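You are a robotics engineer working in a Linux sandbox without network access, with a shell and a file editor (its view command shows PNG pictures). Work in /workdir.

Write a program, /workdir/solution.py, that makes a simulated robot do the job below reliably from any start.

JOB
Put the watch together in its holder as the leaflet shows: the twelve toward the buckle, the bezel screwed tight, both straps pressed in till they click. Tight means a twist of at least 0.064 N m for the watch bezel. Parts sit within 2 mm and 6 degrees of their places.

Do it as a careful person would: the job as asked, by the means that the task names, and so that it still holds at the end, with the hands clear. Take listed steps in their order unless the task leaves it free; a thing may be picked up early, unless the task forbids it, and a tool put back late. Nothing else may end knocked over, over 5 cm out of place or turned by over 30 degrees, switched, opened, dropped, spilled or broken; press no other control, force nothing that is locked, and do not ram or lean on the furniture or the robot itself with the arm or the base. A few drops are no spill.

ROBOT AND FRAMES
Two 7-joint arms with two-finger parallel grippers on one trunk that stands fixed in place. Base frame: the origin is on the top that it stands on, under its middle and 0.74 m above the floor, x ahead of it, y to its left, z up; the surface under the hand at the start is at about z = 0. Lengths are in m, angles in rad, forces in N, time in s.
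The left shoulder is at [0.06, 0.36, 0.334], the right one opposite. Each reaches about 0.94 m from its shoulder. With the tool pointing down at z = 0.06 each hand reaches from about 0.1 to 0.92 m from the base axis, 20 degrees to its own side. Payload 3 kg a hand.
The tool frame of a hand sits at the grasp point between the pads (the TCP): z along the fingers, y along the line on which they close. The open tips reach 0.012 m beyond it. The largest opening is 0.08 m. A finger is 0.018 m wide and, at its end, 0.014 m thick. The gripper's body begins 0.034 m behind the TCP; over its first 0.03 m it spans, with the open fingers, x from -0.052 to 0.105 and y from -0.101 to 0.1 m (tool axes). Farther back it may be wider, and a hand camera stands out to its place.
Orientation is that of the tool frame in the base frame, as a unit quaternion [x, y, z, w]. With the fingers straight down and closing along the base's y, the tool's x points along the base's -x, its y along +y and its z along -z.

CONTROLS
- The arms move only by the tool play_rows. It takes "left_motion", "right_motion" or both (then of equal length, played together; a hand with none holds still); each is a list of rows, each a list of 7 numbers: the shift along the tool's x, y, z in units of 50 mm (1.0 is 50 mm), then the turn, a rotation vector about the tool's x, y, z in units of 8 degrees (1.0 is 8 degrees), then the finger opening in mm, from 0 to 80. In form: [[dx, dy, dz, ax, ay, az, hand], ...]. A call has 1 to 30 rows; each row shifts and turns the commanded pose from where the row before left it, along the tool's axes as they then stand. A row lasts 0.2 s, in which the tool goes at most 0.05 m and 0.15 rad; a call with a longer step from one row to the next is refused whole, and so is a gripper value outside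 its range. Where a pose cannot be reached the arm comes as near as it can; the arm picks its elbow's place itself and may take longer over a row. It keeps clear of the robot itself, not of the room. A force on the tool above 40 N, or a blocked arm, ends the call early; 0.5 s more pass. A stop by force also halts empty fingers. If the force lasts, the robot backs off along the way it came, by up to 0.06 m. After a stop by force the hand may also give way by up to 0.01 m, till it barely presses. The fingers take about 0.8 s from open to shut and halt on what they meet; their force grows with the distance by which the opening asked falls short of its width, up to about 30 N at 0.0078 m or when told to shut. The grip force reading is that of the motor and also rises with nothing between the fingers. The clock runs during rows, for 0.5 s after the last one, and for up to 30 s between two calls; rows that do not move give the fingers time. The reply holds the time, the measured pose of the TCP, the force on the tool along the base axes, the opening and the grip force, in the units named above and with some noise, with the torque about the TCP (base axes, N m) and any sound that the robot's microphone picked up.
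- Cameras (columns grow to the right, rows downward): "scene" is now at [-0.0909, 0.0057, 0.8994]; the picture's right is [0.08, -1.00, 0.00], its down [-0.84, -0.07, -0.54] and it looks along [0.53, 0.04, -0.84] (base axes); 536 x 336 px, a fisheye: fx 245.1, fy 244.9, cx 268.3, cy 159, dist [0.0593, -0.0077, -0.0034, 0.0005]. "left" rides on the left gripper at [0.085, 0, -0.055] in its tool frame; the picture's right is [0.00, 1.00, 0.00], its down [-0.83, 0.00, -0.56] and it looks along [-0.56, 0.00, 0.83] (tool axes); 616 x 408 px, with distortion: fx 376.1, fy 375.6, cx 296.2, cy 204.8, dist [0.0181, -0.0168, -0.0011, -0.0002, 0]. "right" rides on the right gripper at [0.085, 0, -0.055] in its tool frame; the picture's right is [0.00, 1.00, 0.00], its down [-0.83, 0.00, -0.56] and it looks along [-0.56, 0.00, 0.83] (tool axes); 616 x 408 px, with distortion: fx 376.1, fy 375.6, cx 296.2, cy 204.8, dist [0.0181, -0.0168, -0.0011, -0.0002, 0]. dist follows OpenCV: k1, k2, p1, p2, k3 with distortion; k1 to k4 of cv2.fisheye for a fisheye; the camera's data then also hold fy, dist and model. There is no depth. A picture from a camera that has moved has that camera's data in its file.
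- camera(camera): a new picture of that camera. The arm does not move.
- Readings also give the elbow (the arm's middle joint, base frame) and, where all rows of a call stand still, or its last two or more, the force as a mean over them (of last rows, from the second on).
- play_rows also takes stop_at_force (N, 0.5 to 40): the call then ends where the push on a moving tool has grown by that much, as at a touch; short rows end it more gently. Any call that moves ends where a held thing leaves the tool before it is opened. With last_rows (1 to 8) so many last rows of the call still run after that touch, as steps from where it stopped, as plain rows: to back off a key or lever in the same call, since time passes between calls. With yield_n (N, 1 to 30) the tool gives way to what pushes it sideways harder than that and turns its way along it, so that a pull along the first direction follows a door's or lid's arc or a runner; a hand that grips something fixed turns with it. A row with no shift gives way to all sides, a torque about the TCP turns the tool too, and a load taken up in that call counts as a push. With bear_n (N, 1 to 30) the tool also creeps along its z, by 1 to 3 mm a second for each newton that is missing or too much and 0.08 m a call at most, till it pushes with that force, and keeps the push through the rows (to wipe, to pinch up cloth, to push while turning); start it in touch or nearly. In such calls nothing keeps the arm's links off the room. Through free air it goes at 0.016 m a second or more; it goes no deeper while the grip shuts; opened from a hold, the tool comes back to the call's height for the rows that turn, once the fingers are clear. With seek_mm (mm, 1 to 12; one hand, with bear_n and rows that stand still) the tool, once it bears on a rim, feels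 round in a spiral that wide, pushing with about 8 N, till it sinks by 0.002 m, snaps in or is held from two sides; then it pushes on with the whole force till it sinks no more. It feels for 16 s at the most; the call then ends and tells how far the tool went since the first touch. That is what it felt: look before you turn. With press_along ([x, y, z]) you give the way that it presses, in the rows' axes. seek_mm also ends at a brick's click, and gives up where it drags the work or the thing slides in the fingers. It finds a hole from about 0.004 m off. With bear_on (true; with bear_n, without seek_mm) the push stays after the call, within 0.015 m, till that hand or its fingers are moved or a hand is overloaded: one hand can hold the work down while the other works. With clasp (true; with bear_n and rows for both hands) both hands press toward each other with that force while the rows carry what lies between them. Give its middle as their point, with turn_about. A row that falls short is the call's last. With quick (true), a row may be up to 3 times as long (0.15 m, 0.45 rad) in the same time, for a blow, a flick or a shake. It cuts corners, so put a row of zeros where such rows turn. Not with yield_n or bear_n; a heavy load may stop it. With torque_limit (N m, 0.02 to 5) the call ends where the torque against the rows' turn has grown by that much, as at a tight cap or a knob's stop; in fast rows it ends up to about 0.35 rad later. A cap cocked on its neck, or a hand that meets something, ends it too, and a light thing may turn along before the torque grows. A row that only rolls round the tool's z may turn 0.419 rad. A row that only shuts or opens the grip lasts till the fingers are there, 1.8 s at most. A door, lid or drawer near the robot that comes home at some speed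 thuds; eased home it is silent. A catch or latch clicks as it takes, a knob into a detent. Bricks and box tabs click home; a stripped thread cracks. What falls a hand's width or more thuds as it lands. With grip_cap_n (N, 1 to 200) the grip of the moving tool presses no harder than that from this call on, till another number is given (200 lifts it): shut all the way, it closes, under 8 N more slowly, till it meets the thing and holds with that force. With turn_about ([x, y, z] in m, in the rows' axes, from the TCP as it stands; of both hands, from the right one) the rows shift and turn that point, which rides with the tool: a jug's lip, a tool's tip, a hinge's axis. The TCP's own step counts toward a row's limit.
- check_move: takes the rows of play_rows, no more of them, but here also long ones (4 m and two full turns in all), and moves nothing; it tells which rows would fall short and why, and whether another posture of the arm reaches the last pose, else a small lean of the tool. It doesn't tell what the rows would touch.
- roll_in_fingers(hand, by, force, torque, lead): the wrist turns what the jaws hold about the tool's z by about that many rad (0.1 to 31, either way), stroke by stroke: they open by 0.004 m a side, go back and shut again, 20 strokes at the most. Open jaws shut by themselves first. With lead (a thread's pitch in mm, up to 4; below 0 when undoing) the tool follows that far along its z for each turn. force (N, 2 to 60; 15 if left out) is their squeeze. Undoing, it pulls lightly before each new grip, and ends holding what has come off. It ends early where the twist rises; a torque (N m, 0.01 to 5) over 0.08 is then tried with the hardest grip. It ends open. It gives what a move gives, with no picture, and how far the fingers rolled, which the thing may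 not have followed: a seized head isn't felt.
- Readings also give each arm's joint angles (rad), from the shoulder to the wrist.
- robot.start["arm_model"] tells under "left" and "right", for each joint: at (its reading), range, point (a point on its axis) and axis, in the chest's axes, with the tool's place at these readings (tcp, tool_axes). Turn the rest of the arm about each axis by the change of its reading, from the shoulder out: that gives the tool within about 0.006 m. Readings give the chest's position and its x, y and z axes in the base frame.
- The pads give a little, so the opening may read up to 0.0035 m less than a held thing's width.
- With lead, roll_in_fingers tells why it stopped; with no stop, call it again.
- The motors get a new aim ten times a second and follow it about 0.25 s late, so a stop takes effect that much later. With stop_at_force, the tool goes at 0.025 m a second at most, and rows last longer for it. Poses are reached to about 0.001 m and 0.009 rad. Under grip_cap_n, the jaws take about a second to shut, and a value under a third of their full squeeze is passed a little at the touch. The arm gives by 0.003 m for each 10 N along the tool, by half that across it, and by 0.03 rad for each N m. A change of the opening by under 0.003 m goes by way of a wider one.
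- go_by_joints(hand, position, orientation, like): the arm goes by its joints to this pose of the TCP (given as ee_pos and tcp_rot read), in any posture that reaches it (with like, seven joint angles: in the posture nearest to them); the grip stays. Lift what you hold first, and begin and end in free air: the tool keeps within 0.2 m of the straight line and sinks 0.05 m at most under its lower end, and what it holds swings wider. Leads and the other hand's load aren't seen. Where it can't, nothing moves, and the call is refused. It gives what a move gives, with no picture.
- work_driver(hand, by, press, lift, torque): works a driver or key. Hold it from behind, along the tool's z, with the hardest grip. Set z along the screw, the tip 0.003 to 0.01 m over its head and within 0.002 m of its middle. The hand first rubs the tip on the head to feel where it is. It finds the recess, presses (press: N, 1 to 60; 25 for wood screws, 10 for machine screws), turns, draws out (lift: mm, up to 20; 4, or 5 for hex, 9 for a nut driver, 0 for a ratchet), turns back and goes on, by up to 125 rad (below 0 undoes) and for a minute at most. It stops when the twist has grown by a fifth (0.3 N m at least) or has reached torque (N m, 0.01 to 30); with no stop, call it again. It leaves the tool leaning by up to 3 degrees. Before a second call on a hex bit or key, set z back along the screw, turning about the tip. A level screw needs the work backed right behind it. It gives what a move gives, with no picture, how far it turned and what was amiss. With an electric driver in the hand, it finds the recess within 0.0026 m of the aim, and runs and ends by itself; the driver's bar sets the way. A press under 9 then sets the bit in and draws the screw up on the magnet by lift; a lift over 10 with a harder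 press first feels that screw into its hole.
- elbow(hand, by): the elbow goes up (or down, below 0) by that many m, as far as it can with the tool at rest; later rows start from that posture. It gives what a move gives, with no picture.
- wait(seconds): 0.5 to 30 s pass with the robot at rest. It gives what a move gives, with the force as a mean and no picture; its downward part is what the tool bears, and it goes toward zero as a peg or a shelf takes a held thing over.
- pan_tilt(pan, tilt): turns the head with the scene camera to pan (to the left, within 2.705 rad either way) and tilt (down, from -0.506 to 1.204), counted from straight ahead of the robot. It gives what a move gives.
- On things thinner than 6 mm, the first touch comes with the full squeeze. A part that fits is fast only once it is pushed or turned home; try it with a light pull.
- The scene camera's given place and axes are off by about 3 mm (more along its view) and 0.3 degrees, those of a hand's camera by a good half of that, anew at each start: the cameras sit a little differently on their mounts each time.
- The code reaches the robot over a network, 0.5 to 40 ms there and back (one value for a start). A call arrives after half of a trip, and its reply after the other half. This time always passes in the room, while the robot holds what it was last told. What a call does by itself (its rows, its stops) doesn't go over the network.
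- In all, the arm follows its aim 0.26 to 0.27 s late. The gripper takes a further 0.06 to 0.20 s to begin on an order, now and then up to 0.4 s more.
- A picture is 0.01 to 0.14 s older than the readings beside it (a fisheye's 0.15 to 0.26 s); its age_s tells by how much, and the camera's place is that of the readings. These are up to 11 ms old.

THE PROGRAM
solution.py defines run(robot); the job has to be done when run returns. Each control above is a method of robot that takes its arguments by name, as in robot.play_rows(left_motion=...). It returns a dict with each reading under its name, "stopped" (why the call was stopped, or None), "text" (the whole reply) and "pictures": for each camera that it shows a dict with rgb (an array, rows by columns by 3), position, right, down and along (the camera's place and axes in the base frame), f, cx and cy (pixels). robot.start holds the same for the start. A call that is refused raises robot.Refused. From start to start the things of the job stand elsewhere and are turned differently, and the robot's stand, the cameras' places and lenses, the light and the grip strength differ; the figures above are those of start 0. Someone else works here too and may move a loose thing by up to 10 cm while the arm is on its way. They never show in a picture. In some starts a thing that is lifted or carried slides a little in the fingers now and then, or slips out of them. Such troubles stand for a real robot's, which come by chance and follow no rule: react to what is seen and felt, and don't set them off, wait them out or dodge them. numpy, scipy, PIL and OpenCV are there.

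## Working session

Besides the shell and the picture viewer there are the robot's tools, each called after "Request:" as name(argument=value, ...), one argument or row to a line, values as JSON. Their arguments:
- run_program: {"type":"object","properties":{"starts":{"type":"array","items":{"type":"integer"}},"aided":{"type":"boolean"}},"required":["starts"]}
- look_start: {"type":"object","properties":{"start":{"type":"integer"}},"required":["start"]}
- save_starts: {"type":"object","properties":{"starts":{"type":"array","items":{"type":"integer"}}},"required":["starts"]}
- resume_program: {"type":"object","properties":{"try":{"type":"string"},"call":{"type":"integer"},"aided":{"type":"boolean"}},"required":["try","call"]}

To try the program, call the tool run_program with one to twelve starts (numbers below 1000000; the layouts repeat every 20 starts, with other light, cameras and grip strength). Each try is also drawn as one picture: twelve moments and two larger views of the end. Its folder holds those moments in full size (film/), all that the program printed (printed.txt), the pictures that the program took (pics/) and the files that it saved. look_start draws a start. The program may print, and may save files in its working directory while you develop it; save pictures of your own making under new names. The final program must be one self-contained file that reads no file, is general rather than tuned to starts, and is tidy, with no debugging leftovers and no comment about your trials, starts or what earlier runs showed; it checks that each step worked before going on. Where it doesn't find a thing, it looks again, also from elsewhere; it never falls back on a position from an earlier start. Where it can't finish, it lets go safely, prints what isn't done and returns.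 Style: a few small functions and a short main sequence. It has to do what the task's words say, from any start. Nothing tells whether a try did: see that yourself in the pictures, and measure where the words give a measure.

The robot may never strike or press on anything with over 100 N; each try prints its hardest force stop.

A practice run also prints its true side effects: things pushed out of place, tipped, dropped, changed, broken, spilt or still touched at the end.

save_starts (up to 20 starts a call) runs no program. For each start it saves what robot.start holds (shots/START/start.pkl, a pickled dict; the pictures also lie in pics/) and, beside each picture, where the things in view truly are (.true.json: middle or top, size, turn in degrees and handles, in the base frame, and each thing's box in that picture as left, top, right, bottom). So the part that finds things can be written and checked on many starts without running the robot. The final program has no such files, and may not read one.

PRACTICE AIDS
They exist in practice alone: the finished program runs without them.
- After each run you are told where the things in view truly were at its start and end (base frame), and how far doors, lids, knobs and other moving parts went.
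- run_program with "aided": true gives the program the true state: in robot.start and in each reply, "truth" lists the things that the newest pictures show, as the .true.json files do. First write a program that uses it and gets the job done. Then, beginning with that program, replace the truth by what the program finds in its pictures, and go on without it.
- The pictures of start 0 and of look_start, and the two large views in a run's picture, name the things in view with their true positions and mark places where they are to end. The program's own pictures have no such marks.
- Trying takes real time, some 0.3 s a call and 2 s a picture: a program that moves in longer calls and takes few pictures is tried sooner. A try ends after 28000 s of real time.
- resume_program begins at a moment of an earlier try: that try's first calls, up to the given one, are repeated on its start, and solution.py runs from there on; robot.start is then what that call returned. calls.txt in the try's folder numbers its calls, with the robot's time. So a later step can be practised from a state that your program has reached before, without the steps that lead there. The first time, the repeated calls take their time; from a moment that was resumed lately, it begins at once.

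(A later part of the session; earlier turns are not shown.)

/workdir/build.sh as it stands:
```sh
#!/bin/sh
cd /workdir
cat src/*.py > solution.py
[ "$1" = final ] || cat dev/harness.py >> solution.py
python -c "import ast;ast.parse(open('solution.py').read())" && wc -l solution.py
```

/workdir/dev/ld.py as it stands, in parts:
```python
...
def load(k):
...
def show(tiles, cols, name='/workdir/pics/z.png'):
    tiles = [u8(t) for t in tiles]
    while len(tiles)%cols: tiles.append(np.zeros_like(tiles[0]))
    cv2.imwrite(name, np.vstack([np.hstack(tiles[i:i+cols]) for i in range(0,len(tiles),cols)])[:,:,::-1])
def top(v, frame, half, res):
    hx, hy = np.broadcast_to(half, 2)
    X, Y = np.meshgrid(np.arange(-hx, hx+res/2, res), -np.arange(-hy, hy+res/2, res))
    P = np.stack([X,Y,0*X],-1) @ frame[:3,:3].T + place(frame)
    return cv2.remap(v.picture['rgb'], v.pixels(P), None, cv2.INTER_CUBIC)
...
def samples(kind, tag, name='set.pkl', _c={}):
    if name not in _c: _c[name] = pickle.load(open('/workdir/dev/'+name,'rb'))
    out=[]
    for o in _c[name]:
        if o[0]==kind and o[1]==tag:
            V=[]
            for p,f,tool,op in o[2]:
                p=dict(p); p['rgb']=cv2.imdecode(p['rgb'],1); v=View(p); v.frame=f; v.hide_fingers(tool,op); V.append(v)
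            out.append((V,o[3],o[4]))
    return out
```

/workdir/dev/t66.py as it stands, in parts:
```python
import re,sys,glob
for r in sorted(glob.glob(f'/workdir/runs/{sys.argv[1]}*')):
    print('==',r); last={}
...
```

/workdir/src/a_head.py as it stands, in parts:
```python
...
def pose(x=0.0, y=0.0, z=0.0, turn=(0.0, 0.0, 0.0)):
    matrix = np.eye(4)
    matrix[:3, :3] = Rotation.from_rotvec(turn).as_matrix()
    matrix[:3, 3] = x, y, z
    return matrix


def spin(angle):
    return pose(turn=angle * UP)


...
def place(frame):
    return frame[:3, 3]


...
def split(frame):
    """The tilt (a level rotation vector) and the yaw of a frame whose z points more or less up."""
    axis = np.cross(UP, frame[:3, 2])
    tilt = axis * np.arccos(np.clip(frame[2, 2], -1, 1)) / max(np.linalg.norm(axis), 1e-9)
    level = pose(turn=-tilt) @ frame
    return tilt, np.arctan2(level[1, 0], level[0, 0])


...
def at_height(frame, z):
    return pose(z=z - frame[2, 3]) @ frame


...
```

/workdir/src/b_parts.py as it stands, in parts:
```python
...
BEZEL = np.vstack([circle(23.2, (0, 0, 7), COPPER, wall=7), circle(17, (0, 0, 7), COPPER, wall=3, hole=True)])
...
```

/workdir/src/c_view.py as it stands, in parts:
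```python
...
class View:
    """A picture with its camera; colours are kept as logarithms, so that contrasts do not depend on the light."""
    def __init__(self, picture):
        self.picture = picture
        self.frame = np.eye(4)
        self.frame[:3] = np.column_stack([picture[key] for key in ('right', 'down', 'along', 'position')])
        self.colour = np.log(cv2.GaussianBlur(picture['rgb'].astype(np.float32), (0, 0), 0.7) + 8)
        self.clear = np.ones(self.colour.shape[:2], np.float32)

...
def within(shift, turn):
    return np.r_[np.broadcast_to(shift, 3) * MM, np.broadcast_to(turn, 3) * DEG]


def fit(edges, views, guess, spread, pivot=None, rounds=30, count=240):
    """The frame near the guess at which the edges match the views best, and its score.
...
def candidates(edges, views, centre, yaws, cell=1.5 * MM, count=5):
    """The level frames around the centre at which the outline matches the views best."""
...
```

Request:
run_program(
  starts=[300,301,302,303,304,305,306,307,308,309,310,311],
)

```text
start 300: the program ran to its end; ended at 592 s after 460 calls; force stops 0; side effects: none; picture: runs/072_start300/film.png
truly, at the start (base frame, m): watch movement middle [0.303, 0.1, 0.026], turned -115.0 degrees; watch bezel middle [0.243, -0.168, 0.027], turned -90.0 degrees; buckle strap middle [0.367, -0.113, 0.024], turned -90.0 degrees; long watch strap middle [0.367, 0.111, 0.023], turned -90.0 degrees; watch leaflet middle [0.549, -0.047, 0.133], turned -81.0 degrees; cloth basket middle [0.423, -0.5, 0.04], turned -90.0 degrees; pink polishing cloth middle [0.341, -0.484, 0.04]; watch board middle [0.288, 0.0, 0.018], turned -90.0 degrees; open watch case middle [0.236, 0.0, 0.035], turned -90.0 degrees; purple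 display cloth middle [0.487, -0.548, 0.034]
truly, at the end (base frame, m): watch movement middle [0.238, 0.001, 0.034], turned -95.0 degrees; dial rim middle [0.238, 0.001, 0.038], turned -86.0 degrees; watch glass middle [0.238, 0.001, 0.04], turned -139.0 degrees; watch bezel middle [0.238, 0.0, 0.04], turned -89.0 degrees; buckle strap middle [0.238, -0.069, 0.034], turned -90.0 degrees; long watch strap middle [0.239, 0.079, 0.033], turned -91.0 degrees
bezel: it seized before the end of its thread
bezel: it seized before the end of its thread
bezel: it seized before the end of its thread
The watch is together.

start 301: the program ran to its end; ended at 426 s after 347 calls; force stops 0; side effects: none; picture: runs/072_start301/film.png
truly, at the start (base frame, m): watch movement middle [0.303, 0.1, 0.026], turned -115.0 degrees; watch bezel middle [0.243, -0.168, 0.027], turned -90.0 degrees; buckle strap middle [0.367, -0.113, 0.024], turned -90.0 degrees; long watch strap middle [0.367, 0.111, 0.023], turned -90.0 degrees; watch leaflet middle [0.527, -0.091, 0.133], turned -89.0 degrees
truly, at the end (base frame, m): watch movement middle [0.238, -0.001, 0.034], turned -88.0 degrees; dial rim middle [0.238, 0.0, 0.038], turned -89.0 degrees; watch glass middle [0.238, -0.001, 0.04], turned -90.0 degrees; watch bezel middle [0.238, -0.001, 0.04], turned -90.0 degrees; buckle strap middle [0.238, -0.071, 0.034], turned -90.0 degrees; long watch strap middle [0.238, 0.077, 0.033], turned -90.0 degrees
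The watch is together.

start 302: the program ran to its end; ended at 392 s after 315 calls; force stops 0; side effects: none; picture: runs/072_start302/film.png
truly, at the start (base frame, m): watch movement middle [0.303, 0.1, 0.026], turned -115.0 degrees; watch bezel middle [0.243, -0.168, 0.027], turned -90.0 degrees; buckle strap middle [0.367, -0.113, 0.024], turned -90.0 degrees; long watch strap middle [0.367, 0.111, 0.023], turned -90.0 degrees; watch leaflet middle [0.54, 0.043, 0.133], turned -91.0 degrees; cloth basket middle [0.423, -0.5, 0.04], turned -90.0 degrees; pink polishing cloth middle [0.341, -0.484, 0.04]; purple display cloth middle [0.487, -0.548, 0.034]; watch board middle [0.288, 0.0, 0.018], turned -90.0 degrees; yellow dusting cloth middle [0.353, -0.583, 0.045]; open watch case middle [0.236, 0.0, 0.035], turned -90.0 degrees
truly, at the end (base frame, m): watch movement middle [0.238, 0.0, 0.034], turned -91.0 degrees; dial rim middle [0.238, 0.0, 0.038], turned -89.0 degrees; watch glass middle [0.238, 0.001, 0.04], turned -90.0 degrees; watch bezel middle [0.238, 0.0, 0.04], turned -91.0 degrees; buckle strap middle [0.236, -0.07, 0.034], turned -91.0 degrees; long watch strap middle [0.239, 0.078, 0.033], turned -91.0 degrees
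The watch is together.

start 303: the program ran to its end; ended at 399 s after 319 calls; force stops 0; side effects: none; picture: runs/072_start303/film.png
truly, at the start (base frame, m): watch movement middle [0.253, 0.2, 0.026], turned -115.0 degrees; watch bezel middle [0.193, -0.068, 0.027], turned -90.0 degrees; buckle strap middle [0.317, -0.013, 0.024], turned -90.0 degrees; long watch strap middle [0.317, 0.211, 0.023], turned -90.0 degrees; watch leaflet middle [0.473, 0.01, 0.133], turned -87.0 degrees; watch board middle [0.238, 0.1, 0.018], turned -90.0 degrees; open watch case middle [0.186, 0.1, 0.035], turned -90.0 degrees
truly, at the end (base frame, m): watch bezel middle [0.188, 0.101, 0.04], turned -90.0 degrees; buckle strap middle [0.187, 0.031, 0.034], turned -91.0 degrees; long watch strap middle [0.189, 0.179, 0.033], turned -91.0 degrees
The watch is together.

start 304: the program ran to its end; ended at 503 s after 422 calls; force stops 0; side effects: none; picture: runs/072_start304/film.png
truly, at the start (base frame, m): watch movement middle [0.203, 0.15, 0.026], turned -115.0 degrees; watch bezel middle [0.143, -0.118, 0.027], turned -90.0 degrees; buckle strap middle [0.267, -0.063, 0.024], turned -90.0 degrees; long watch strap middle [0.267, 0.161, 0.023], turned -90.0 degrees; watch leaflet middle [0.436, 0.111, 0.133], turned -83.0 degrees; watch board middle [0.188, 0.05, 0.018], turned -90.0 degrees
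truly, at the end (base frame, m): watch movement middle [0.137, 0.053, 0.034], turned -93.0 degrees; dial rim middle [0.137, 0.052, 0.038], turned -92.0 degrees; watch glass middle [0.137, 0.053, 0.04], turned -93.0 degrees; watch bezel middle [0.137, 0.053, 0.04], turned -73.0 degrees; buckle strap middle [0.135, -0.017, 0.034], turned -92.0 degrees; long watch strap middle [0.138, 0.131, 0.033], turned -91.0 degrees
bezel: it slipped out of the fingers
bezel: it is caught on something
The watch is together.

start 305: the program ran to its end; ended at 395 s after 319 calls; force stops 0; side effects: none; picture: runs/072_start305/film.png
truly, at the start (base frame, m): watch movement middle [0.203, 0.15, 0.026], turned -115.0 degrees; watch bezel middle [0.143, -0.118, 0.027], turned -90.0 degrees; buckle strap middle [0.267, -0.063, 0.024], turned -90.0 degrees; long watch strap middle [0.267, 0.161, 0.023], turned -90.0 degrees; watch leaflet middle [0.451, 0.04, 0.133], turned -99.0 degrees
truly, at the end (base frame, m): watch movement middle [0.138, 0.05, 0.034], turned -93.0 degrees; dial rim middle [0.138, 0.05, 0.038], turned -90.0 degrees; watch glass middle [0.138, 0.05, 0.04], turned -91.0 degrees; watch bezel middle [0.138, 0.05, 0.04], turned -91.0 degrees; buckle strap middle [0.137, -0.02, 0.034], turned -91.0 degrees; long watch strap middle [0.139, 0.128, 0.033], turned -91.0 degrees
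The watch is together.

start 306: the program ran to its end; ended at 429 s after 348 calls; force stops 0; side effects: none; picture: runs/072_start306/film.png
truly, at the start (base frame, m): watch movement middle [0.253, 0.15, 0.026], turned -115.0 degrees; watch bezel middle [0.193, -0.118, 0.027], turned -90.0 degrees; buckle strap middle [0.317, -0.063, 0.024], turned -90.0 degrees; long watch strap middle [0.317, 0.161, 0.023], turned -90.0 degrees; watch leaflet middle [0.524, 0.062, 0.133], turned -89.0 degrees; watch board middle [0.238, 0.05, 0.018], turned -90.0 degrees; open watch case middle [0.186, 0.05, 0.035], turned -90.0 degrees
truly, at the end (base frame, m): watch movement middle [0.188, 0.05, 0.034], turned -91.0 degrees; dial rim middle [0.188, 0.05, 0.038], turned -92.0 degrees; watch glass middle [0.188, 0.05, 0.04], turned -89.0 degrees; watch bezel middle [0.188, 0.05, 0.04], turned -96.0 degrees; buckle strap middle [0.187, -0.02, 0.034], turned -90.0 degrees; long watch strap middle [0.189, 0.128, 0.033], turned -91.0 degrees
The watch is together.

start 307: the program ran to its end; ended at 390 s after 309 calls; force stops 0; side effects: none; picture: runs/072_start307/film.png
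truly, at the start (base frame, m): watch movement middle [0.303, 0.1, 0.026], turned -115.0 degrees; watch bezel middle [0.243, -0.168, 0.027], turned -90.0 degrees; buckle strap middle [0.367, -0.113, 0.024], turned -90.0 degrees; long watch strap middle [0.367, 0.111, 0.023], turned -90.0 degrees; watch leaflet middle [0.553, 0.072, 0.133], turned -87.0 degrees; watch board middle [0.288, 0.0, 0.018], turned -90.0 degrees; open watch case middle [0.236, 0.0, 0.035], turned -90.0 degrees; pink polishing cloth middle [0.341, -0.484, 0.04]; cloth basket middle [0.423, -0.5, 0.04], turned -90.0 degrees
truly, at the end (base frame, m): watch movement middle [0.238, 0.0, 0.034], turned -90.0 degrees; dial rim middle [0.238, 0.001, 0.038], turned -90.0 degrees; watch glass middle [0.238, 0.0, 0.04], turned -89.0 degrees; watch bezel middle [0.238, 0.0, 0.04], turned -90.0 degrees; buckle strap middle [0.238, -0.07, 0.034], turned -91.0 degrees; long watch strap middle [0.238, 0.078, 0.033], turned -90.0 degrees
The watch is together.

start 308: the program ran to its end; ended at 413 s after 349 calls; force stops 0; side effects: none; picture: runs/072_start308/film.png
truly, at the start (base frame, m): watch movement middle [0.303, 0.2, 0.026], turned -115.0 degrees; watch bezel middle [0.243, -0.068, 0.027], turned -90.0 degrees; buckle strap middle [0.367, -0.013, 0.024], turned -90.0 degrees; long watch strap middle [0.367, 0.211, 0.023], turned -90.0 degrees; watch leaflet middle [0.552, 0.184, 0.133], turned -89.0 degrees
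truly, at the end (base frame, m): watch bezel middle [0.238, 0.1, 0.04], turned -90.0 degrees; buckle strap middle [0.238, 0.03, 0.034], turned -90.0 degrees; long watch strap middle [0.239, 0.178, 0.033], turned -91.0 degrees
The watch is together.

start 309: the program ran to its end; ended at 384 s after 305 calls; force stops 0; side effects: none; picture: runs/072_start309/film.png
truly, at the start (base frame, m): watch movement middle [0.303, 0.15, 0.026], turned -115.0 degrees; watch bezel middle [0.243, -0.118, 0.027], turned -90.0 degrees; buckle strap middle [0.367, -0.063, 0.024], turned -90.0 degrees; long watch strap middle [0.367, 0.161, 0.023], turned -90.0 degrees; watch leaflet middle [0.583, 0.055, 0.133], turned -90.0 degrees; open watch case middle [0.236, 0.05, 0.035], turned -90.0 degrees; watch board middle [0.288, 0.05, 0.018], turned -90.0 degrees
truly, at the end (base frame, m): watch movement middle [0.238, 0.05, 0.034], turned -92.0 degrees; dial rim middle [0.239, 0.05, 0.038], turned -91.0 degrees; watch glass middle [0.238, 0.05, 0.04], turned -89.0 degrees; watch bezel middle [0.238, 0.05, 0.04], turned -91.0 degrees; buckle strap middle [0.237, -0.02, 0.034], turned -91.0 degrees; long watch strap middle [0.238, 0.128, 0.033], turned -90.0 degrees
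The watch is together.

start 310: the program ran to its end; ended at 381 s after 306 calls; force stops 0; side effects: none; picture: runs/072_start310/film.png
truly, at the start (base frame, m): watch movement middle [0.303, 0.25, 0.026], turned -115.0 degrees; watch bezel middle [0.243, -0.018, 0.027], turned -90.0 degrees; buckle strap middle [0.367, 0.037, 0.024], turned -90.0 degrees; long watch strap middle [0.367, 0.261, 0.023], turned -90.0 degrees; watch leaflet middle [0.558, 0.08, 0.133], turned -83.0 degrees
truly, at the end (base frame, m): watch bezel middle [0.238, 0.15, 0.04], turned -90.0 degrees; buckle strap middle [0.237, 0.08, 0.034], turned -91.0 degrees; long watch strap middle [0.238, 0.228, 0.033], turned -90.0 degrees
The watch is together.

start 311: the program ran to its end; ended at 438 s after 361 calls; force stops 0; side effects: none; picture: runs/072_start311/film.png
truly, at the start (base frame, m): watch movement middle [0.303, 0.2, 0.026], turned -115.0 degrees; watch bezel middle [0.243, -0.068, 0.027], turned -90.0 degrees; buckle strap middle [0.367, -0.013, 0.024], turned -90.0 degrees; long watch strap middle [0.367, 0.211, 0.023], turned -90.0 degrees; watch leaflet middle [0.569, 0.206, 0.133], turned -94.0 degrees; watch board middle [0.288, 0.1, 0.018], turned -90.0 degrees; open watch case middle [0.236, 0.1, 0.035], turned -90.0 degrees; pink polishing cloth middle [0.341, -0.384, 0.04]; cloth basket middle [0.423, -0.4, 0.04], turned -90.0 degrees; purple display cloth middle [0.487, -0.448, 0.034]
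truly, at the end (base frame, m): watch bezel middle [0.238, 0.1, 0.04], turned -89.0 degrees; buckle strap middle [0.239, 0.03, 0.034], turned -89.0 degrees; long watch strap middle [0.238, 0.178, 0.033], turned -91.0 degrees
The watch is together.
```

View /workdir/runs/072_start300/film.png

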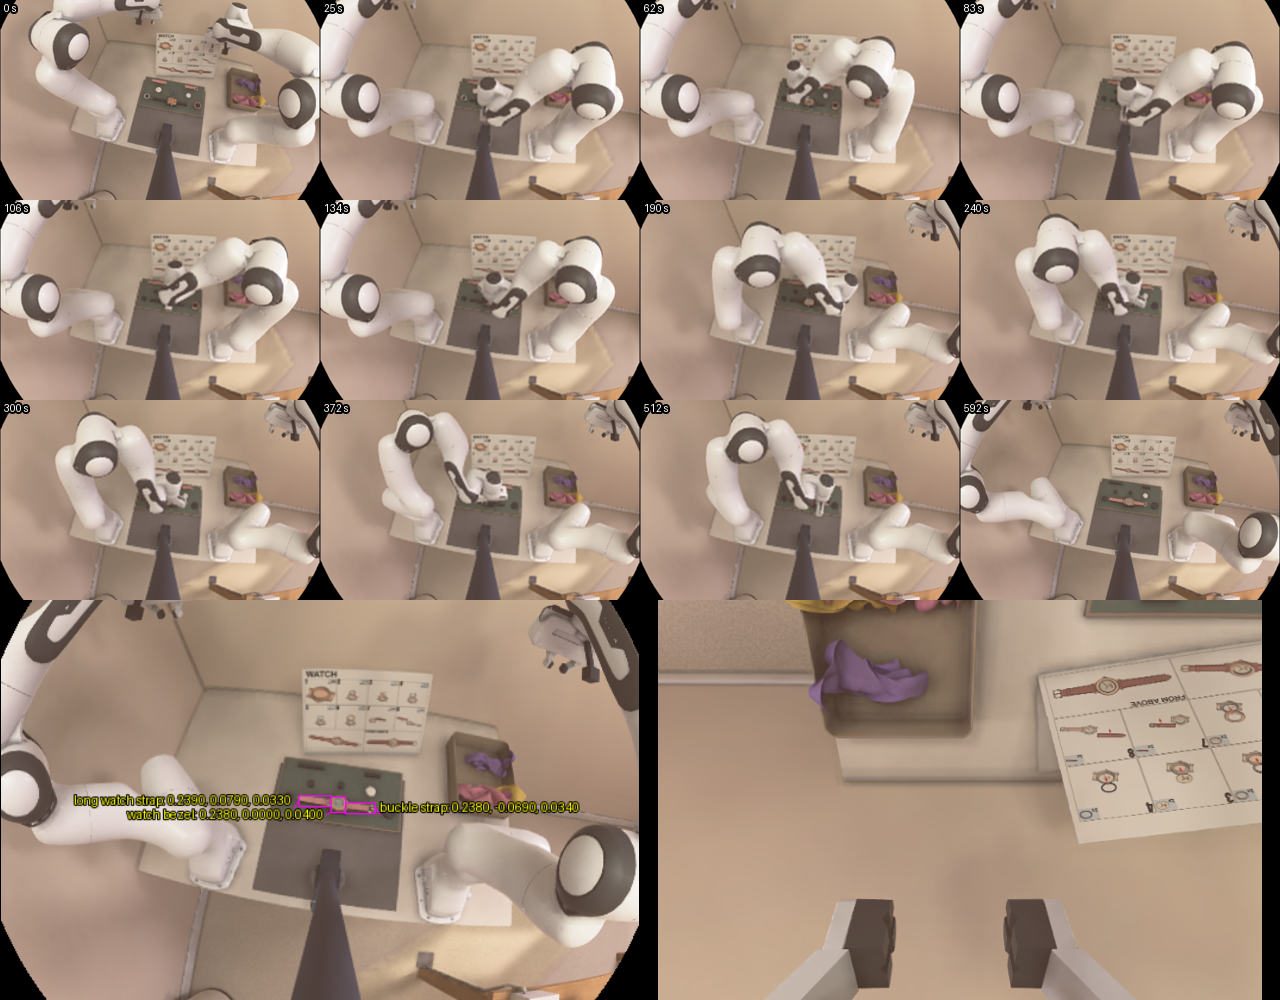

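```bash
cd /workdir; ls runs/072_start304 runs/072_start304/film; ls runs/072_start304/pics | wc -l; ls runs/072_start304/pics | tail -8; head -5 runs/072_start304/calls.txt | cut -c1-300; sed -n 170,260p runs/072_start304/calls.txt | cut -c1-160
```

```text
runs/072_start304:
calls.txt
film
film.png
pics
printed.txt
solution.py

runs/072_start304/film:
00_0s.png
01_18s.png
02_42s.png
03_74s.png
04_97s.png
05_123s.png
06_156s.png
07_192s.png
08_238s.png
09_336s.png
10_416s.png
11_503s.png
142
446_right.json
446_right.png
449_right.json
449_right.png
464_right.json
464_right.png
466_right.json
466_right.png
1 1.9 s go_by_joints
2 3.0 s play_rows
3 4.6 s go_by_joints
4 5.6 s pan_tilt
5 5.6 s camera
170 187.4 s play_rows
171 188.8 s play_rows
172 189.7 s play_rows
173 189.7 s check_move
174 192.2 s play_rows
175 192.2 s camera
176 193.6 s play_rows
177 193.6 s camera
178 193.8 s check_move
179 195.9 s play_rows
180 195.9 s camera
181 199.7 s play_rows
182 200.6 s play_rows
183 201.5 s play_rows
184 202.4 s play_rows
185 203.4 s play_rows
186 204.3 s play_rows
187 209.8 s play_rows
188 211.4 s play_rows
189 212.7 s play_rows
190 212.7 s check_move
191 214.6 s play_rows
192 220.6 s play_rows
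193 221.6 s play_rows
194 223.1 s play_rows
195 224.0 s play_rows
196 224.0 s check_move
197 226.1 s play_rows
198 226.1 s camera
199 227.5 s play_rows
200 227.5 s camera
201 227.7 s check_move
202 229.4 s play_rows
203 229.4 s camera
204 233.8 s play_rows
205 234.7 s play_rows
206 236.6 s play_rows
207 238.2 s play_rows
208 239.5 s play_rows
209 242.6 s play_rows
210 242.6 s camera
211 243.6 s play_rows
212 243.6 s check_move
213 245.1 s play_rows
214 245.1 s camera
215 247.3 s play_rows
216 247.3 s camera
217 249.3 s play_rows
218 250.6 s play_rows
219 251.5 s play_rows
220 252.5 s play_rows
221 253.4 s play_rows
222 254.3 s play_rows
223 255.3 s play_rows
224 256.2 s play_rows
225 257.1 s play_rows
226 258.1 s play_rows
227 259.0 s play_rows
228 259.9 s play_rows
229 260.9 s play_rows
230 261.8 s play_rows
231 262.7 s play_rows
232 263.7 s play_rows
233 264.6 s play_rows
234 265.5 s play_rows
235 266.5 s play_rows
236 267.4 s play_rows
237 268.3 s play_rows
238 269.3 s play_rows
239 270.2 s play_rows
240 271.1 s play_rows
241 272.1 s play_rows
242 273.0 s play_rows
243 273.9 s play_rows
244 275.9 s play_rows
245 276.8 s play_rows
246 277.9 s play_rows
247 280.8 s play_rows
248 283.6 s go_by_joints
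249 285.4 s go_by_joints
250 285.4 s check_move
251 289.3 s play_rows
252 290.8 s play_rows
253 291.8 s play_rows
254 292.7 s play_rows
255 294.4 s play_rows
256 298.5 s play_rows
257 299.4 s play_rows
258 303.4 s play_rows
259 304.3 s play_rows
260 305.2 s play_rows
```

```bash
cd /workdir; cat > dev/endview.py <<'EOF'
# last close-up of each try of a run, rectified from above around the case
import sys,glob,json,re
sys.path.insert(0,'/workdir/dev')
from ld import *
def view(p):
    d=json.load(open(p[:-4]+'.json')); d['rgb']=cv2.imread(p)[:,:,::-1].copy(); d.setdefault('model','x')
    for k in ('right','down','along','position'): d[k]=np.array(d[k])
    d.setdefault('f',d.get('fx')); return View(d)
tiles=[]
for r in sorted(glob.glob(f'/workdir/runs/{sys.argv[1]}*')):
    P=[p for p in sorted(glob.glob(r+'/pics/*.png'),key=lambda p:int(p.split('/')[-1].split('_')[0])) if 'scene' not in p]
    V=[view(p) for p in P[-2:]]
    c=np.mean([place(v.frame)+v.frame[:3,2]*(0.04-v.frame[2,3])/v.frame[2,2] for v in V],0)
    g=candidates(BEZEL,V,c,[0.0],count=1)[0]
    f,q=fit(BEZEL,V,at_height(g,0.036),within((3,3,1),(1,1,0)))
    im=top(V[0],pose(*place(f)[:2],0.038)@spin(np.pi/2),(0.040,0.030),0.0002).copy()
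    cv2.putText(im,f"{r[-3:]}",(5,15),0,0.5,(255,255,0),1); tiles.append(im)
show(tiles,4)
EOF
python dev/endview.py 072
```

```text
(no output)
```

View /workdir/pics/z.png

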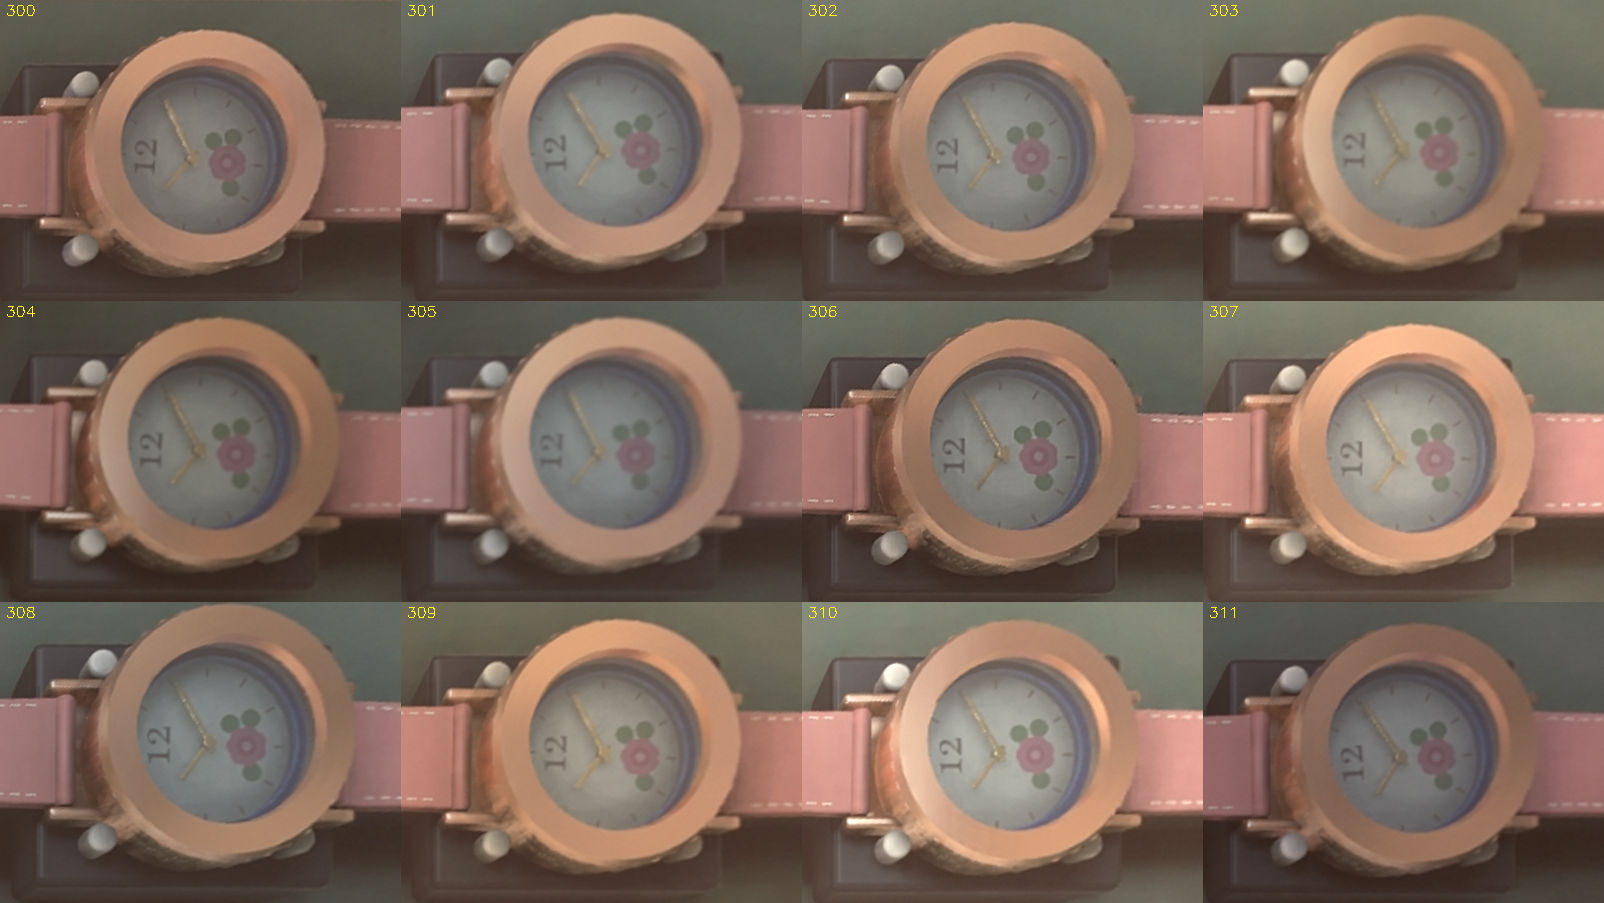

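```bash
cd /workdir; cp -r src dev/src_v8; ./build.sh
```

```text
1248 solution.py
```

Request:
run_program(
  starts=[312,313,314,315,316,317,318,319,320,324,327,337],
  aided=true,
)

```text
start 312: the program ran to its end; ended at 498 s after 420 calls; force stops 0; side effects: none; picture: runs/073_start312/film.png
truly, at the start (base frame, m): watch movement middle [0.303, 0.1, 0.026], turned -115.0 degrees; watch bezel middle [0.243, -0.168, 0.027], turned -90.0 degrees; buckle strap middle [0.367, -0.113, 0.024], turned -90.0 degrees; long watch strap middle [0.367, 0.111, 0.023], turned -90.0 degrees; watch leaflet middle [0.545, -0.051, 0.133], turned -97.0 degrees; watch board middle [0.288, 0.0, 0.018], turned -90.0 degrees; open watch case middle [0.236, 0.0, 0.035], turned -90.0 degrees; cloth basket middle [0.423, -0.5, 0.04], turned -90.0 degrees; purple display cloth middle [0.487, -0.548, 0.034]; pink polishing cloth middle [0.341, -0.484, 0.04]
truly, at the end (base frame, m): watch movement middle [0.238, 0.001, 0.034], turned -92.0 degrees; dial rim middle [0.238, 0.001, 0.038], turned -105.0 degrees; watch glass middle [0.238, 0.001, 0.04], turned -92.0 degrees; watch bezel middle [0.238, 0.001, 0.04], turned -91.0 degrees; buckle strap middle [0.237, -0.069, 0.034], turned -91.0 degrees; long watch strap middle [0.238, 0.079, 0.033], turned -90.0 degrees
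dial rim: it slipped out of the fingers
buckle strap: it slipped out of the fingers
The watch is together.
calls 420 robot s 498 real s 1212

start 313: the program ran to its end; ended at 492 s after 387 calls; force stops 0; side effects: none; picture: runs/073_start313/film.png
truly, at the start (base frame, m): watch movement middle [0.303, 0.1, 0.026], turned -115.0 degrees; watch bezel middle [0.243, -0.168, 0.027], turned -90.0 degrees; buckle strap middle [0.367, -0.113, 0.024], turned -90.0 degrees; long watch strap middle [0.367, 0.111, 0.023], turned -90.0 degrees; watch leaflet middle [0.523, 0.012, 0.133], turned -88.0 degrees; cloth basket middle [0.423, -0.5, 0.04], turned -90.0 degrees; pink polishing cloth middle [0.341, -0.484, 0.04]; purple display cloth middle [0.487, -0.548, 0.034]; watch board middle [0.288, 0.0, 0.018], turned -90.0 degrees
truly, at the end (base frame, m): watch movement middle [0.238, 0.0, 0.034], turned -91.0 degrees; dial rim middle [0.238, 0.0, 0.038], turned -91.0 degrees; watch glass middle [0.238, 0.001, 0.04], turned -91.0 degrees; watch bezel middle [0.238, 0.0, 0.04], turned -91.0 degrees; buckle strap middle [0.237, -0.07, 0.034], turned -91.0 degrees; long watch strap middle [0.239, 0.078, 0.033], turned -91.0 degrees
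long strap: it slipped out of the fingers
The watch is together.
calls 387 robot s 492 real s 1203

start 314: the program ran to its end; ended at 450 s after 384 calls; force stops 0; side effects: none; picture: runs/073_start314/film.png
truly, at the start (base frame, m): watch movement middle [0.303, 0.3, 0.026], turned -115.0 degrees; watch bezel middle [0.243, 0.032, 0.027], turned -90.0 degrees; buckle strap middle [0.367, 0.087, 0.024], turned -90.0 degrees; long watch strap middle [0.367, 0.311, 0.023], turned -90.0 degrees; watch leaflet middle [0.53, 0.145, 0.133], turned -86.0 degrees; open watch case middle [0.236, 0.2, 0.035], turned -90.0 degrees; watch board middle [0.288, 0.2, 0.018], turned -90.0 degrees
truly, at the end (base frame, m): watch bezel middle [0.238, 0.2, 0.04], turned -86.0 degrees; buckle strap middle [0.238, 0.13, 0.034], turned -90.0 degrees; long watch strap middle [0.239, 0.278, 0.033], turned -91.0 degrees
spacer ring: the right hand did not get where it should (None)
The watch is together.
calls 384 robot s 450 real s 1124

start 315: the program ran to its end; ended at 404 s after 323 calls; force stops 0; side effects: none; picture: runs/073_start315/film.png
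truly, at the start (base frame, m): watch movement middle [0.303, 0.25, 0.026], turned -115.0 degrees; watch bezel middle [0.243, -0.018, 0.027], turned -90.0 degrees; buckle strap middle [0.367, 0.037, 0.024], turned -90.0 degrees; long watch strap middle [0.367, 0.261, 0.023], turned -90.0 degrees; watch leaflet middle [0.556, 0.201, 0.133], turned -84.0 degrees; watch board middle [0.288, 0.15, 0.018], turned -90.0 degrees; open watch case middle [0.236, 0.15, 0.035], turned -90.0 degrees
truly, at the end (base frame, m): watch bezel middle [0.238, 0.149, 0.04], turned -91.0 degrees; buckle strap middle [0.237, 0.08, 0.034], turned -91.0 degrees; long watch strap middle [0.239, 0.228, 0.033], turned -91.0 degrees
The watch is together.
calls 323 robot s 404 real s 1025

start 316: the program ran to its end; ended at 440 s after 362 calls; force stops 0; side effects: none; picture: runs/073_start316/film.png
truly, at the start (base frame, m): watch movement middle [0.303, 0.1, 0.026], turned -115.0 degrees; watch bezel middle [0.243, -0.168, 0.027], turned -90.0 degrees; buckle strap middle [0.367, -0.113, 0.024], turned -90.0 degrees; long watch strap middle [0.367, 0.111, 0.023], turned -90.0 degrees; watch leaflet middle [0.543, -0.1, 0.133], turned -83.0 degrees; cloth basket middle [0.423, -0.5, 0.04], turned -90.0 degrees; purple display cloth middle [0.487, -0.548, 0.034]; pink polishing cloth middle [0.341, -0.484, 0.04]; yellow dusting cloth middle [0.353, -0.583, 0.045]; watch board middle [0.288, 0.0, 0.018], turned -90.0 degrees
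truly, at the end (base frame, m): watch movement middle [0.238, 0.001, 0.034], turned -90.0 degrees; dial rim middle [0.238, 0.0, 0.038], turned -89.0 degrees; watch glass middle [0.238, 0.0, 0.04], turned -90.0 degrees; watch bezel middle [0.238, 0.001, 0.04], turned -90.0 degrees; buckle strap middle [0.238, -0.069, 0.034], turned -90.0 degrees; long watch strap middle [0.239, 0.079, 0.033], turned -91.0 degrees
The watch is together.
calls 362 robot s 440 real s 1082

start 317: the program ran to its end; ended at 404 s after 322 calls; force stops 0; side effects: none; picture: runs/073_start317/film.png
truly, at the start (base frame, m): watch movement middle [0.303, 0.15, 0.026], turned -115.0 degrees; watch bezel middle [0.243, -0.118, 0.027], turned -90.0 degrees; buckle strap middle [0.367, -0.063, 0.024], turned -90.0 degrees; long watch strap middle [0.367, 0.161, 0.023], turned -90.0 degrees; watch leaflet middle [0.544, -0.025, 0.133], turned -89.0 degrees; cloth basket middle [0.423, -0.45, 0.04], turned -90.0 degrees; watch board middle [0.288, 0.05, 0.018], turned -90.0 degrees; pink polishing cloth middle [0.341, -0.434, 0.04]; purple display cloth middle [0.487, -0.498, 0.034]; open watch case middle [0.236, 0.05, 0.035], turned -90.0 degrees
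truly, at the end (base frame, m): watch movement middle [0.238, 0.05, 0.034], turned -91.0 degrees; dial rim middle [0.238, 0.05, 0.038], turned -91.0 degrees; watch glass middle [0.238, 0.05, 0.04], turned -90.0 degrees; watch bezel middle [0.238, 0.05, 0.04], turned -91.0 degrees; buckle strap middle [0.237, -0.02, 0.034], turned -91.0 degrees; long watch strap middle [0.238, 0.128, 0.033], turned -90.0 degrees
The watch is together.
calls 322 robot s 404 real s 1080

start 318: the program ran to its end; ended at 428 s after 336 calls; force stops 0; side effects: none; picture: runs/073_start318/film.png
truly, at the start (base frame, m): watch movement middle [0.253, 0.15, 0.026], turned -115.0 degrees; watch bezel middle [0.193, -0.118, 0.027], turned -90.0 degrees; buckle strap middle [0.317, -0.063, 0.024], turned -90.0 degrees; long watch strap middle [0.317, 0.161, 0.023], turned -90.0 degrees; watch leaflet middle [0.494, 0.066, 0.133], turned -97.0 degrees
truly, at the end (base frame, m): watch movement middle [0.188, 0.05, 0.034], turned -90.0 degrees; dial rim middle [0.188, 0.05, 0.038], turned -90.0 degrees; watch glass middle [0.188, 0.051, 0.04], turned -91.0 degrees; watch bezel middle [0.188, 0.051, 0.04], turned -90.0 degrees; buckle strap middle [0.187, -0.019, 0.034], turned -91.0 degrees; long watch strap middle [0.189, 0.129, 0.033], turned -91.0 degrees
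The watch is together.
calls 336 robot s 428 real s 1088

start 319: the program ran to its end; ended at 397 s after 305 calls; force stops 0; side effects: none; picture: runs/073_start319/film.png
truly, at the start (base frame, m): watch movement middle [0.253, 0.1, 0.026], turned -115.0 degrees; watch bezel middle [0.193, -0.168, 0.027], turned -90.0 degrees; buckle strap middle [0.317, -0.113, 0.024], turned -90.0 degrees; long watch strap middle [0.317, 0.111, 0.023], turned -90.0 degrees; watch leaflet middle [0.501, -0.048, 0.133], turned -98.0 degrees; watch board middle [0.238, 0.0, 0.018], turned -90.0 degrees; open watch case middle [0.186, 0.0, 0.035], turned -90.0 degrees; cloth basket middle [0.373, -0.5, 0.04], turned -90.0 degrees; pink polishing cloth middle [0.291, -0.484, 0.04]
truly, at the end (base frame, m): watch movement middle [0.188, 0.0, 0.034], turned -90.0 degrees; dial rim middle [0.188, 0.0, 0.038], turned -89.0 degrees; watch glass middle [0.188, -0.001, 0.04], turned -91.0 degrees; watch bezel middle [0.188, 0.0, 0.04], turned -90.0 degrees; buckle strap middle [0.188, -0.07, 0.034], turned -90.0 degrees; long watch strap middle [0.188, 0.078, 0.033], turned -90.0 degrees
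The watch is together.
calls 305 robot s 398 real s 1044

start 320: the program ran to its end; ended at 429 s after 331 calls; force stops 0; side effects: none; picture: runs/073_start320/film.png
truly, at the start (base frame, m): watch movement middle [0.303, 0.1, 0.026], turned -115.0 degrees; watch bezel middle [0.243, -0.168, 0.027], turned -90.0 degrees; buckle strap middle [0.367, -0.113, 0.024], turned -90.0 degrees; long watch strap middle [0.367, 0.111, 0.023], turned -90.0 degrees; watch leaflet middle [0.549, -0.047, 0.133], turned -81.0 degrees
truly, at the end (base frame, m): watch movement middle [0.238, -0.001, 0.034], turned -90.0 degrees; dial rim middle [0.238, -0.001, 0.038], turned -91.0 degrees; watch glass middle [0.238, 0.0, 0.04], turned -91.0 degrees; watch bezel middle [0.238, -0.001, 0.04], turned -92.0 degrees; buckle strap middle [0.237, -0.07, 0.034], turned -90.0 degrees; long watch strap middle [0.239, 0.078, 0.033], turned -91.0 degrees
The watch is together.
calls 331 robot s 429 real s 1161

start 324: the program ran to its end; ended at 1584 s after 1147 calls; force stops 0; side effects: none; picture: runs/073_start324/film.png
truly, at the start (base frame, m): movement spacer ring middle [0.143, 0.215, 0.025], turned -90.0 degrees; watch movement middle [0.203, 0.15, 0.026], turned -115.0 degrees; watch bezel middle [0.143, -0.118, 0.027], turned -90.0 degrees; buckle strap middle [0.267, -0.063, 0.024], turned -90.0 degrees; long watch strap middle [0.267, 0.161, 0.023], turned -90.0 degrees; watch leaflet middle [0.436, 0.111, 0.133], turned -83.0 degrees
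truly, at the end (base frame, m): watch movement middle [0.21, -0.001, 0.014], turned -131.0 degrees; dial rim middle [0.21, -0.002, 0.018], turned -131.0 degrees; watch glass middle [0.21, -0.001, 0.02], turned -129.0 degrees; watch bezel middle [0.21, -0.001, 0.022], turned -130.0 degrees; buckle strap middle [0.267, -0.063, 0.024], turned -90.0 degrees; long watch strap middle [0.267, 0.161, 0.023], turned -90.0 degrees
bezel: it does not go onto the thread
bezel: the case is not in sight
bezel: the case is not in sight
bezel: the case is not in sight
bezel: the case is not in sight
bezel: the case is not in sight
bezel: the case is not in sight
bezel: the case is not in sight
bezel: the case is not in sight
bezel: the case is not in sight
bezel: the case is not in sight
bezel: the case is not in sight
bezel: the case is not in sight
bezel: the case is not in sight
bezel: the case is not in sight
bezel: the case is not in sight
bezel: the case is not in sight
bezel: the left hand did not get where it should (None)
bezel: the case is not in sight
bezel: the case is not in sight
Stopped: the bezel could not be fitted.
Not done: bezel, buckle strap, long strap.
calls 1147 robot s 1584 real s 7213

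start 327: the program ran to its end; ended at 416 s after 320 calls; force stops 0; side effects: none; picture: runs/073_start327/film.png
truly, at the start (base frame, m): watch movement middle [0.303, 0.1, 0.026], turned -115.0 degrees; watch bezel middle [0.243, -0.168, 0.027], turned -90.0 degrees; buckle strap middle [0.367, -0.113, 0.024], turned -90.0 degrees; long watch strap middle [0.367, 0.111, 0.023], turned -90.0 degrees; watch leaflet middle [0.553, 0.072, 0.133], turned -87.0 degrees; cloth basket middle [0.423, -0.5, 0.04], turned -90.0 degrees; purple display cloth middle [0.487, -0.548, 0.034]; pink polishing cloth middle [0.341, -0.484, 0.04]; watch board middle [0.288, 0.0, 0.018], turned -90.0 degrees; yellow dusting cloth middle [0.353, -0.583, 0.045]; open watch case middle [0.236, 0.0, 0.035], turned -90.0 degrees
truly, at the end (base frame, m): watch movement middle [0.239, -0.001, 0.034], turned -90.0 degrees; dial rim middle [0.238, -0.001, 0.038], turned -90.0 degrees; watch glass middle [0.239, 0.0, 0.04], turned -92.0 degrees; watch bezel middle [0.238, -0.001, 0.04], turned -90.0 degrees; buckle strap middle [0.238, -0.07, 0.034], turned -90.0 degrees; long watch strap middle [0.239, 0.078, 0.033], turned -90.0 degrees
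The watch is together.
calls 320 robot s 416 real s 1039

start 337: the program ran to its end; ended at 414 s after 322 calls; force stops 0; side effects: none; picture: runs/073_start337/film.png
truly, at the start (base frame, m): watch movement middle [0.303, 0.15, 0.026], turned -115.0 degrees; watch bezel middle [0.243, -0.118, 0.027], turned -90.0 degrees; buckle strap middle [0.367, -0.063, 0.024], turned -90.0 degrees; long watch strap middle [0.367, 0.161, 0.023], turned -90.0 degrees; watch leaflet middle [0.544, -0.025, 0.133], turned -89.0 degrees; watch board middle [0.288, 0.05, 0.018], turned -90.0 degrees; open watch case middle [0.236, 0.05, 0.035], turned -90.0 degrees
truly, at the end (base frame, m): watch movement middle [0.238, 0.05, 0.034], turned -88.0 degrees; dial rim middle [0.239, 0.05, 0.038], turned -89.0 degrees; watch glass middle [0.238, 0.05, 0.04], turned -81.0 degrees; watch bezel middle [0.238, 0.05, 0.04], turned -90.0 degrees; buckle strap middle [0.237, -0.02, 0.034], turned -91.0 degrees; long watch strap middle [0.239, 0.128, 0.033], turned -90.0 degrees
The watch is together.
calls 322 robot s 414 real s 1124
```

```bash
cd /workdir; awk '/> pick_up bezel/{f=1} f' runs/073_start324/log.txt | grep -v CHECK | cut -c1-220 | head -64
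```

```text
[144  167s] > pick_up bezel
[147  168s]   fit BEZEL [ 142.8 -117.4   22.8    0.    -0.8  -90.1] q=0.93 moved [-0.3  0.5 -0. ] [ 0.  0. -0.] q0=0.89
[148  172s]     feel left 1 calls, err [-0.1  1.5  0.4] at [ 144.5 -118.    37.7   -0.    -0.   -90. ] 
[149  173s]     settle left 1 calls, err [-0.2  0.3  0.3] at [ 143.3 -118.1   37.8   -0.    -0.   -90. ] 
[150  174s]     grip 0 0.0469 10.8 [0.1, 0.8, -1.3] [0.06, -0.05, 0.0] left [ 1.2  0.4  0.2  2.4 -0.2  0.3 -0. ]
[151  176s]         truth watch bezel [ 143. -118.   36.  -90.    0.]
[151  176s]     feel left 1 calls, err [ 0.   0.3  0.4] at [ 143.5 -118.1   47.3   -0.    -0.   -90. ] 
[151  176s] > screw_on bezel
[152  177s]         truth watch bezel [ 143. -118.   66.  -90.    0.]
[153  180s]         truth watch bezel [139.  50.  65. -90.   1.]
[154  180s]   fit CASE [138.   50.2  40.8   0.    0.  -90.4] q=0.88 moved [-0.5  0.4  0. ] [ 0.   0.  -0.2] q0=0.83
[154  180s]   fit BEZEL IN HAND q=0.88 moved [ 0.7 -0.3 -0. ] [ 1.   0.8  0. ] q0=0.75
[155  182s]         truth watch bezel [138.  49.  53. -90.   1.]
[155  182s]     settle left 0 calls, err [-0.3 -0.8 -0.4] at [137.9  48.8  64.1  -1.1  -0.4 -90.2] 
[156  183s]         truth watch bezel [139.  49.  45. -87.   1.]
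[156  183s]     settle left 0 calls, err [ 0.1  0.  -0.3] at [138.7  49.2  58.   -1.1  -0.4 -90.2] 
[157  185s]     play_rows stopped in row 7 (left hand): TOUCH HEARD None [ 138.8   49.7   55.5] [-1.2, 0.5, -0.2] [-0.01, 0.04, 0.01] 0.0469 [ 1.1  0.1  0.1  2.9 -0.3  0.1 -0. ]
[157  185s]         truth watch movement [139.  49.  35. -87.   0.]
[157  185s]         truth dial rim [139.  49.  39. -87.   0.]
[157  185s]         truth watch glass [139.  49.  42. -86.   0.]
[157  185s]         truth watch bezel [139.  50.  43. -86.   0.]
[157  185s]     feel left 1 calls, err [ 0.5  0.1 -1.1] at [138.8  49.7  55.5  -1.1  -0.4 -90.2] True
[158  186s]         truth watch movement [140.  50.  55. -88.   1.]
[158  186s]         truth dial rim [140.  49.  59. -87.   1.]
[158  186s]         truth watch glass [140.  49.  61. -87.   1.]
[158  186s]         truth watch bezel [140.  50.  63. -86.   1.]
[158  186s]         truth open watch case [138.  50.  56. -90.   1.]
[158  186s] > screw_on bezel
[160  187s]   fit CASE [137.8  51.8  40.8   0.    0.  -90.4] q=0.13 moved [-0.7  2.   0. ] [ 0.   0.  -0.2] q0=0.06
[161  188s]         truth watch movement [138.  49.  70. -88.   1.]
[161  188s]         truth dial rim [138.  49.  73. -87.   1.]
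[161  188s]         truth watch glass [138.  49.  76. -87.   1.]
[161  188s]         truth watch bezel [138.  49.  77. -86.   1.]
[161  188s]         truth open watch case [136.  49.  70. -90.   1.]
[166  190s]         truth watch movement [116.  31.  70. -88.   1.]
[166  190s]         truth dial rim [116.  31.  74. -87.   1.]
[166  190s]         truth watch glass [116.  31.  76. -87.   1.]
[166  190s]         truth watch bezel [116.  31.  78. -86.   1.]
[166  190s]         truth open watch case [114.  31.  71. -90.   1.]
[168  192s]         truth watch movement [214.  30.  71. -88.   1.]
[168  192s]         truth dial rim [215.  30.  74. -87.   1.]
[168  192s]         truth watch glass [214.  30.  77. -87.   1.]
[168  192s]         truth watch bezel [214.  30.  78. -86.   1.]
[168  192s]         truth open watch case [212.  31.  71. -90.   1.]
[169  192s]   fit CASE [137.5  51.9  42.9   0.    0.  -89.9] q=0.23 moved [-1.   2.2  2. ] [ 0.   0.   0.3] q0=0.18
[169  192s]   fit CASE [139.   50.   35.7   0.    0.  -87.4] q=0.27 moved [ 0.5  0.2 -5.2] [ 0.   0.   2.7] q0=0.18
[169  192s] > search case
[169  192s] < search [262.2 -32.1  45.9  -4.2   0.4 -65.7] [265.9 -52.4  41.5   3.3 -11.8 -68.9]
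[171  196s]         truth watch movement [162. -53.  69. -88.   1.]
[171  196s]         truth dial rim [162. -53.  73. -87.   1.]
[171  196s]         truth watch glass [162. -53.  75. -87.   1.]
[171  196s]         truth watch bezel [162. -53.  77. -86.   1.]
[171  196s]         truth open watch case [160. -53.  70. -90.   1.]
[173  198s]         truth watch movement [264. -54.  69. -88.   1.]
[173  198s]         truth dial rim [264. -54.  73. -87.   1.]
[173  198s]         truth watch glass [264. -54.  75. -87.   1.]
[173  198s]         truth watch bezel [263. -53.  77. -86.   1.]
[173  198s]         truth open watch case [261. -53.  70. -90.   1.]
[174  198s]   fit CASE [265.1 -36.9  48.4   0.    0.  -66.2] q=0.16 moved [ 2.9 -4.8  2.5] [ 0.   0.  -0.6] q0=-0.10
[174  198s]   fit CASE [260.3 -36.2  54.9   0.    0.  -65. ] q=0.17 moved [-1.9 -4.1  9.1] [ 0.   0.   0.7] q0=-0.10
[176  201s]         truth watch movement [162. -72.  70. -88.   1.]
[176  201s]         truth dial rim [163. -72.  74. -87.   1.]
[176  201s]         truth watch glass [163. -72.  76. -87.   1.]
[176  201s]         truth watch bezel [162. -72.  78. -86.   1.]
```

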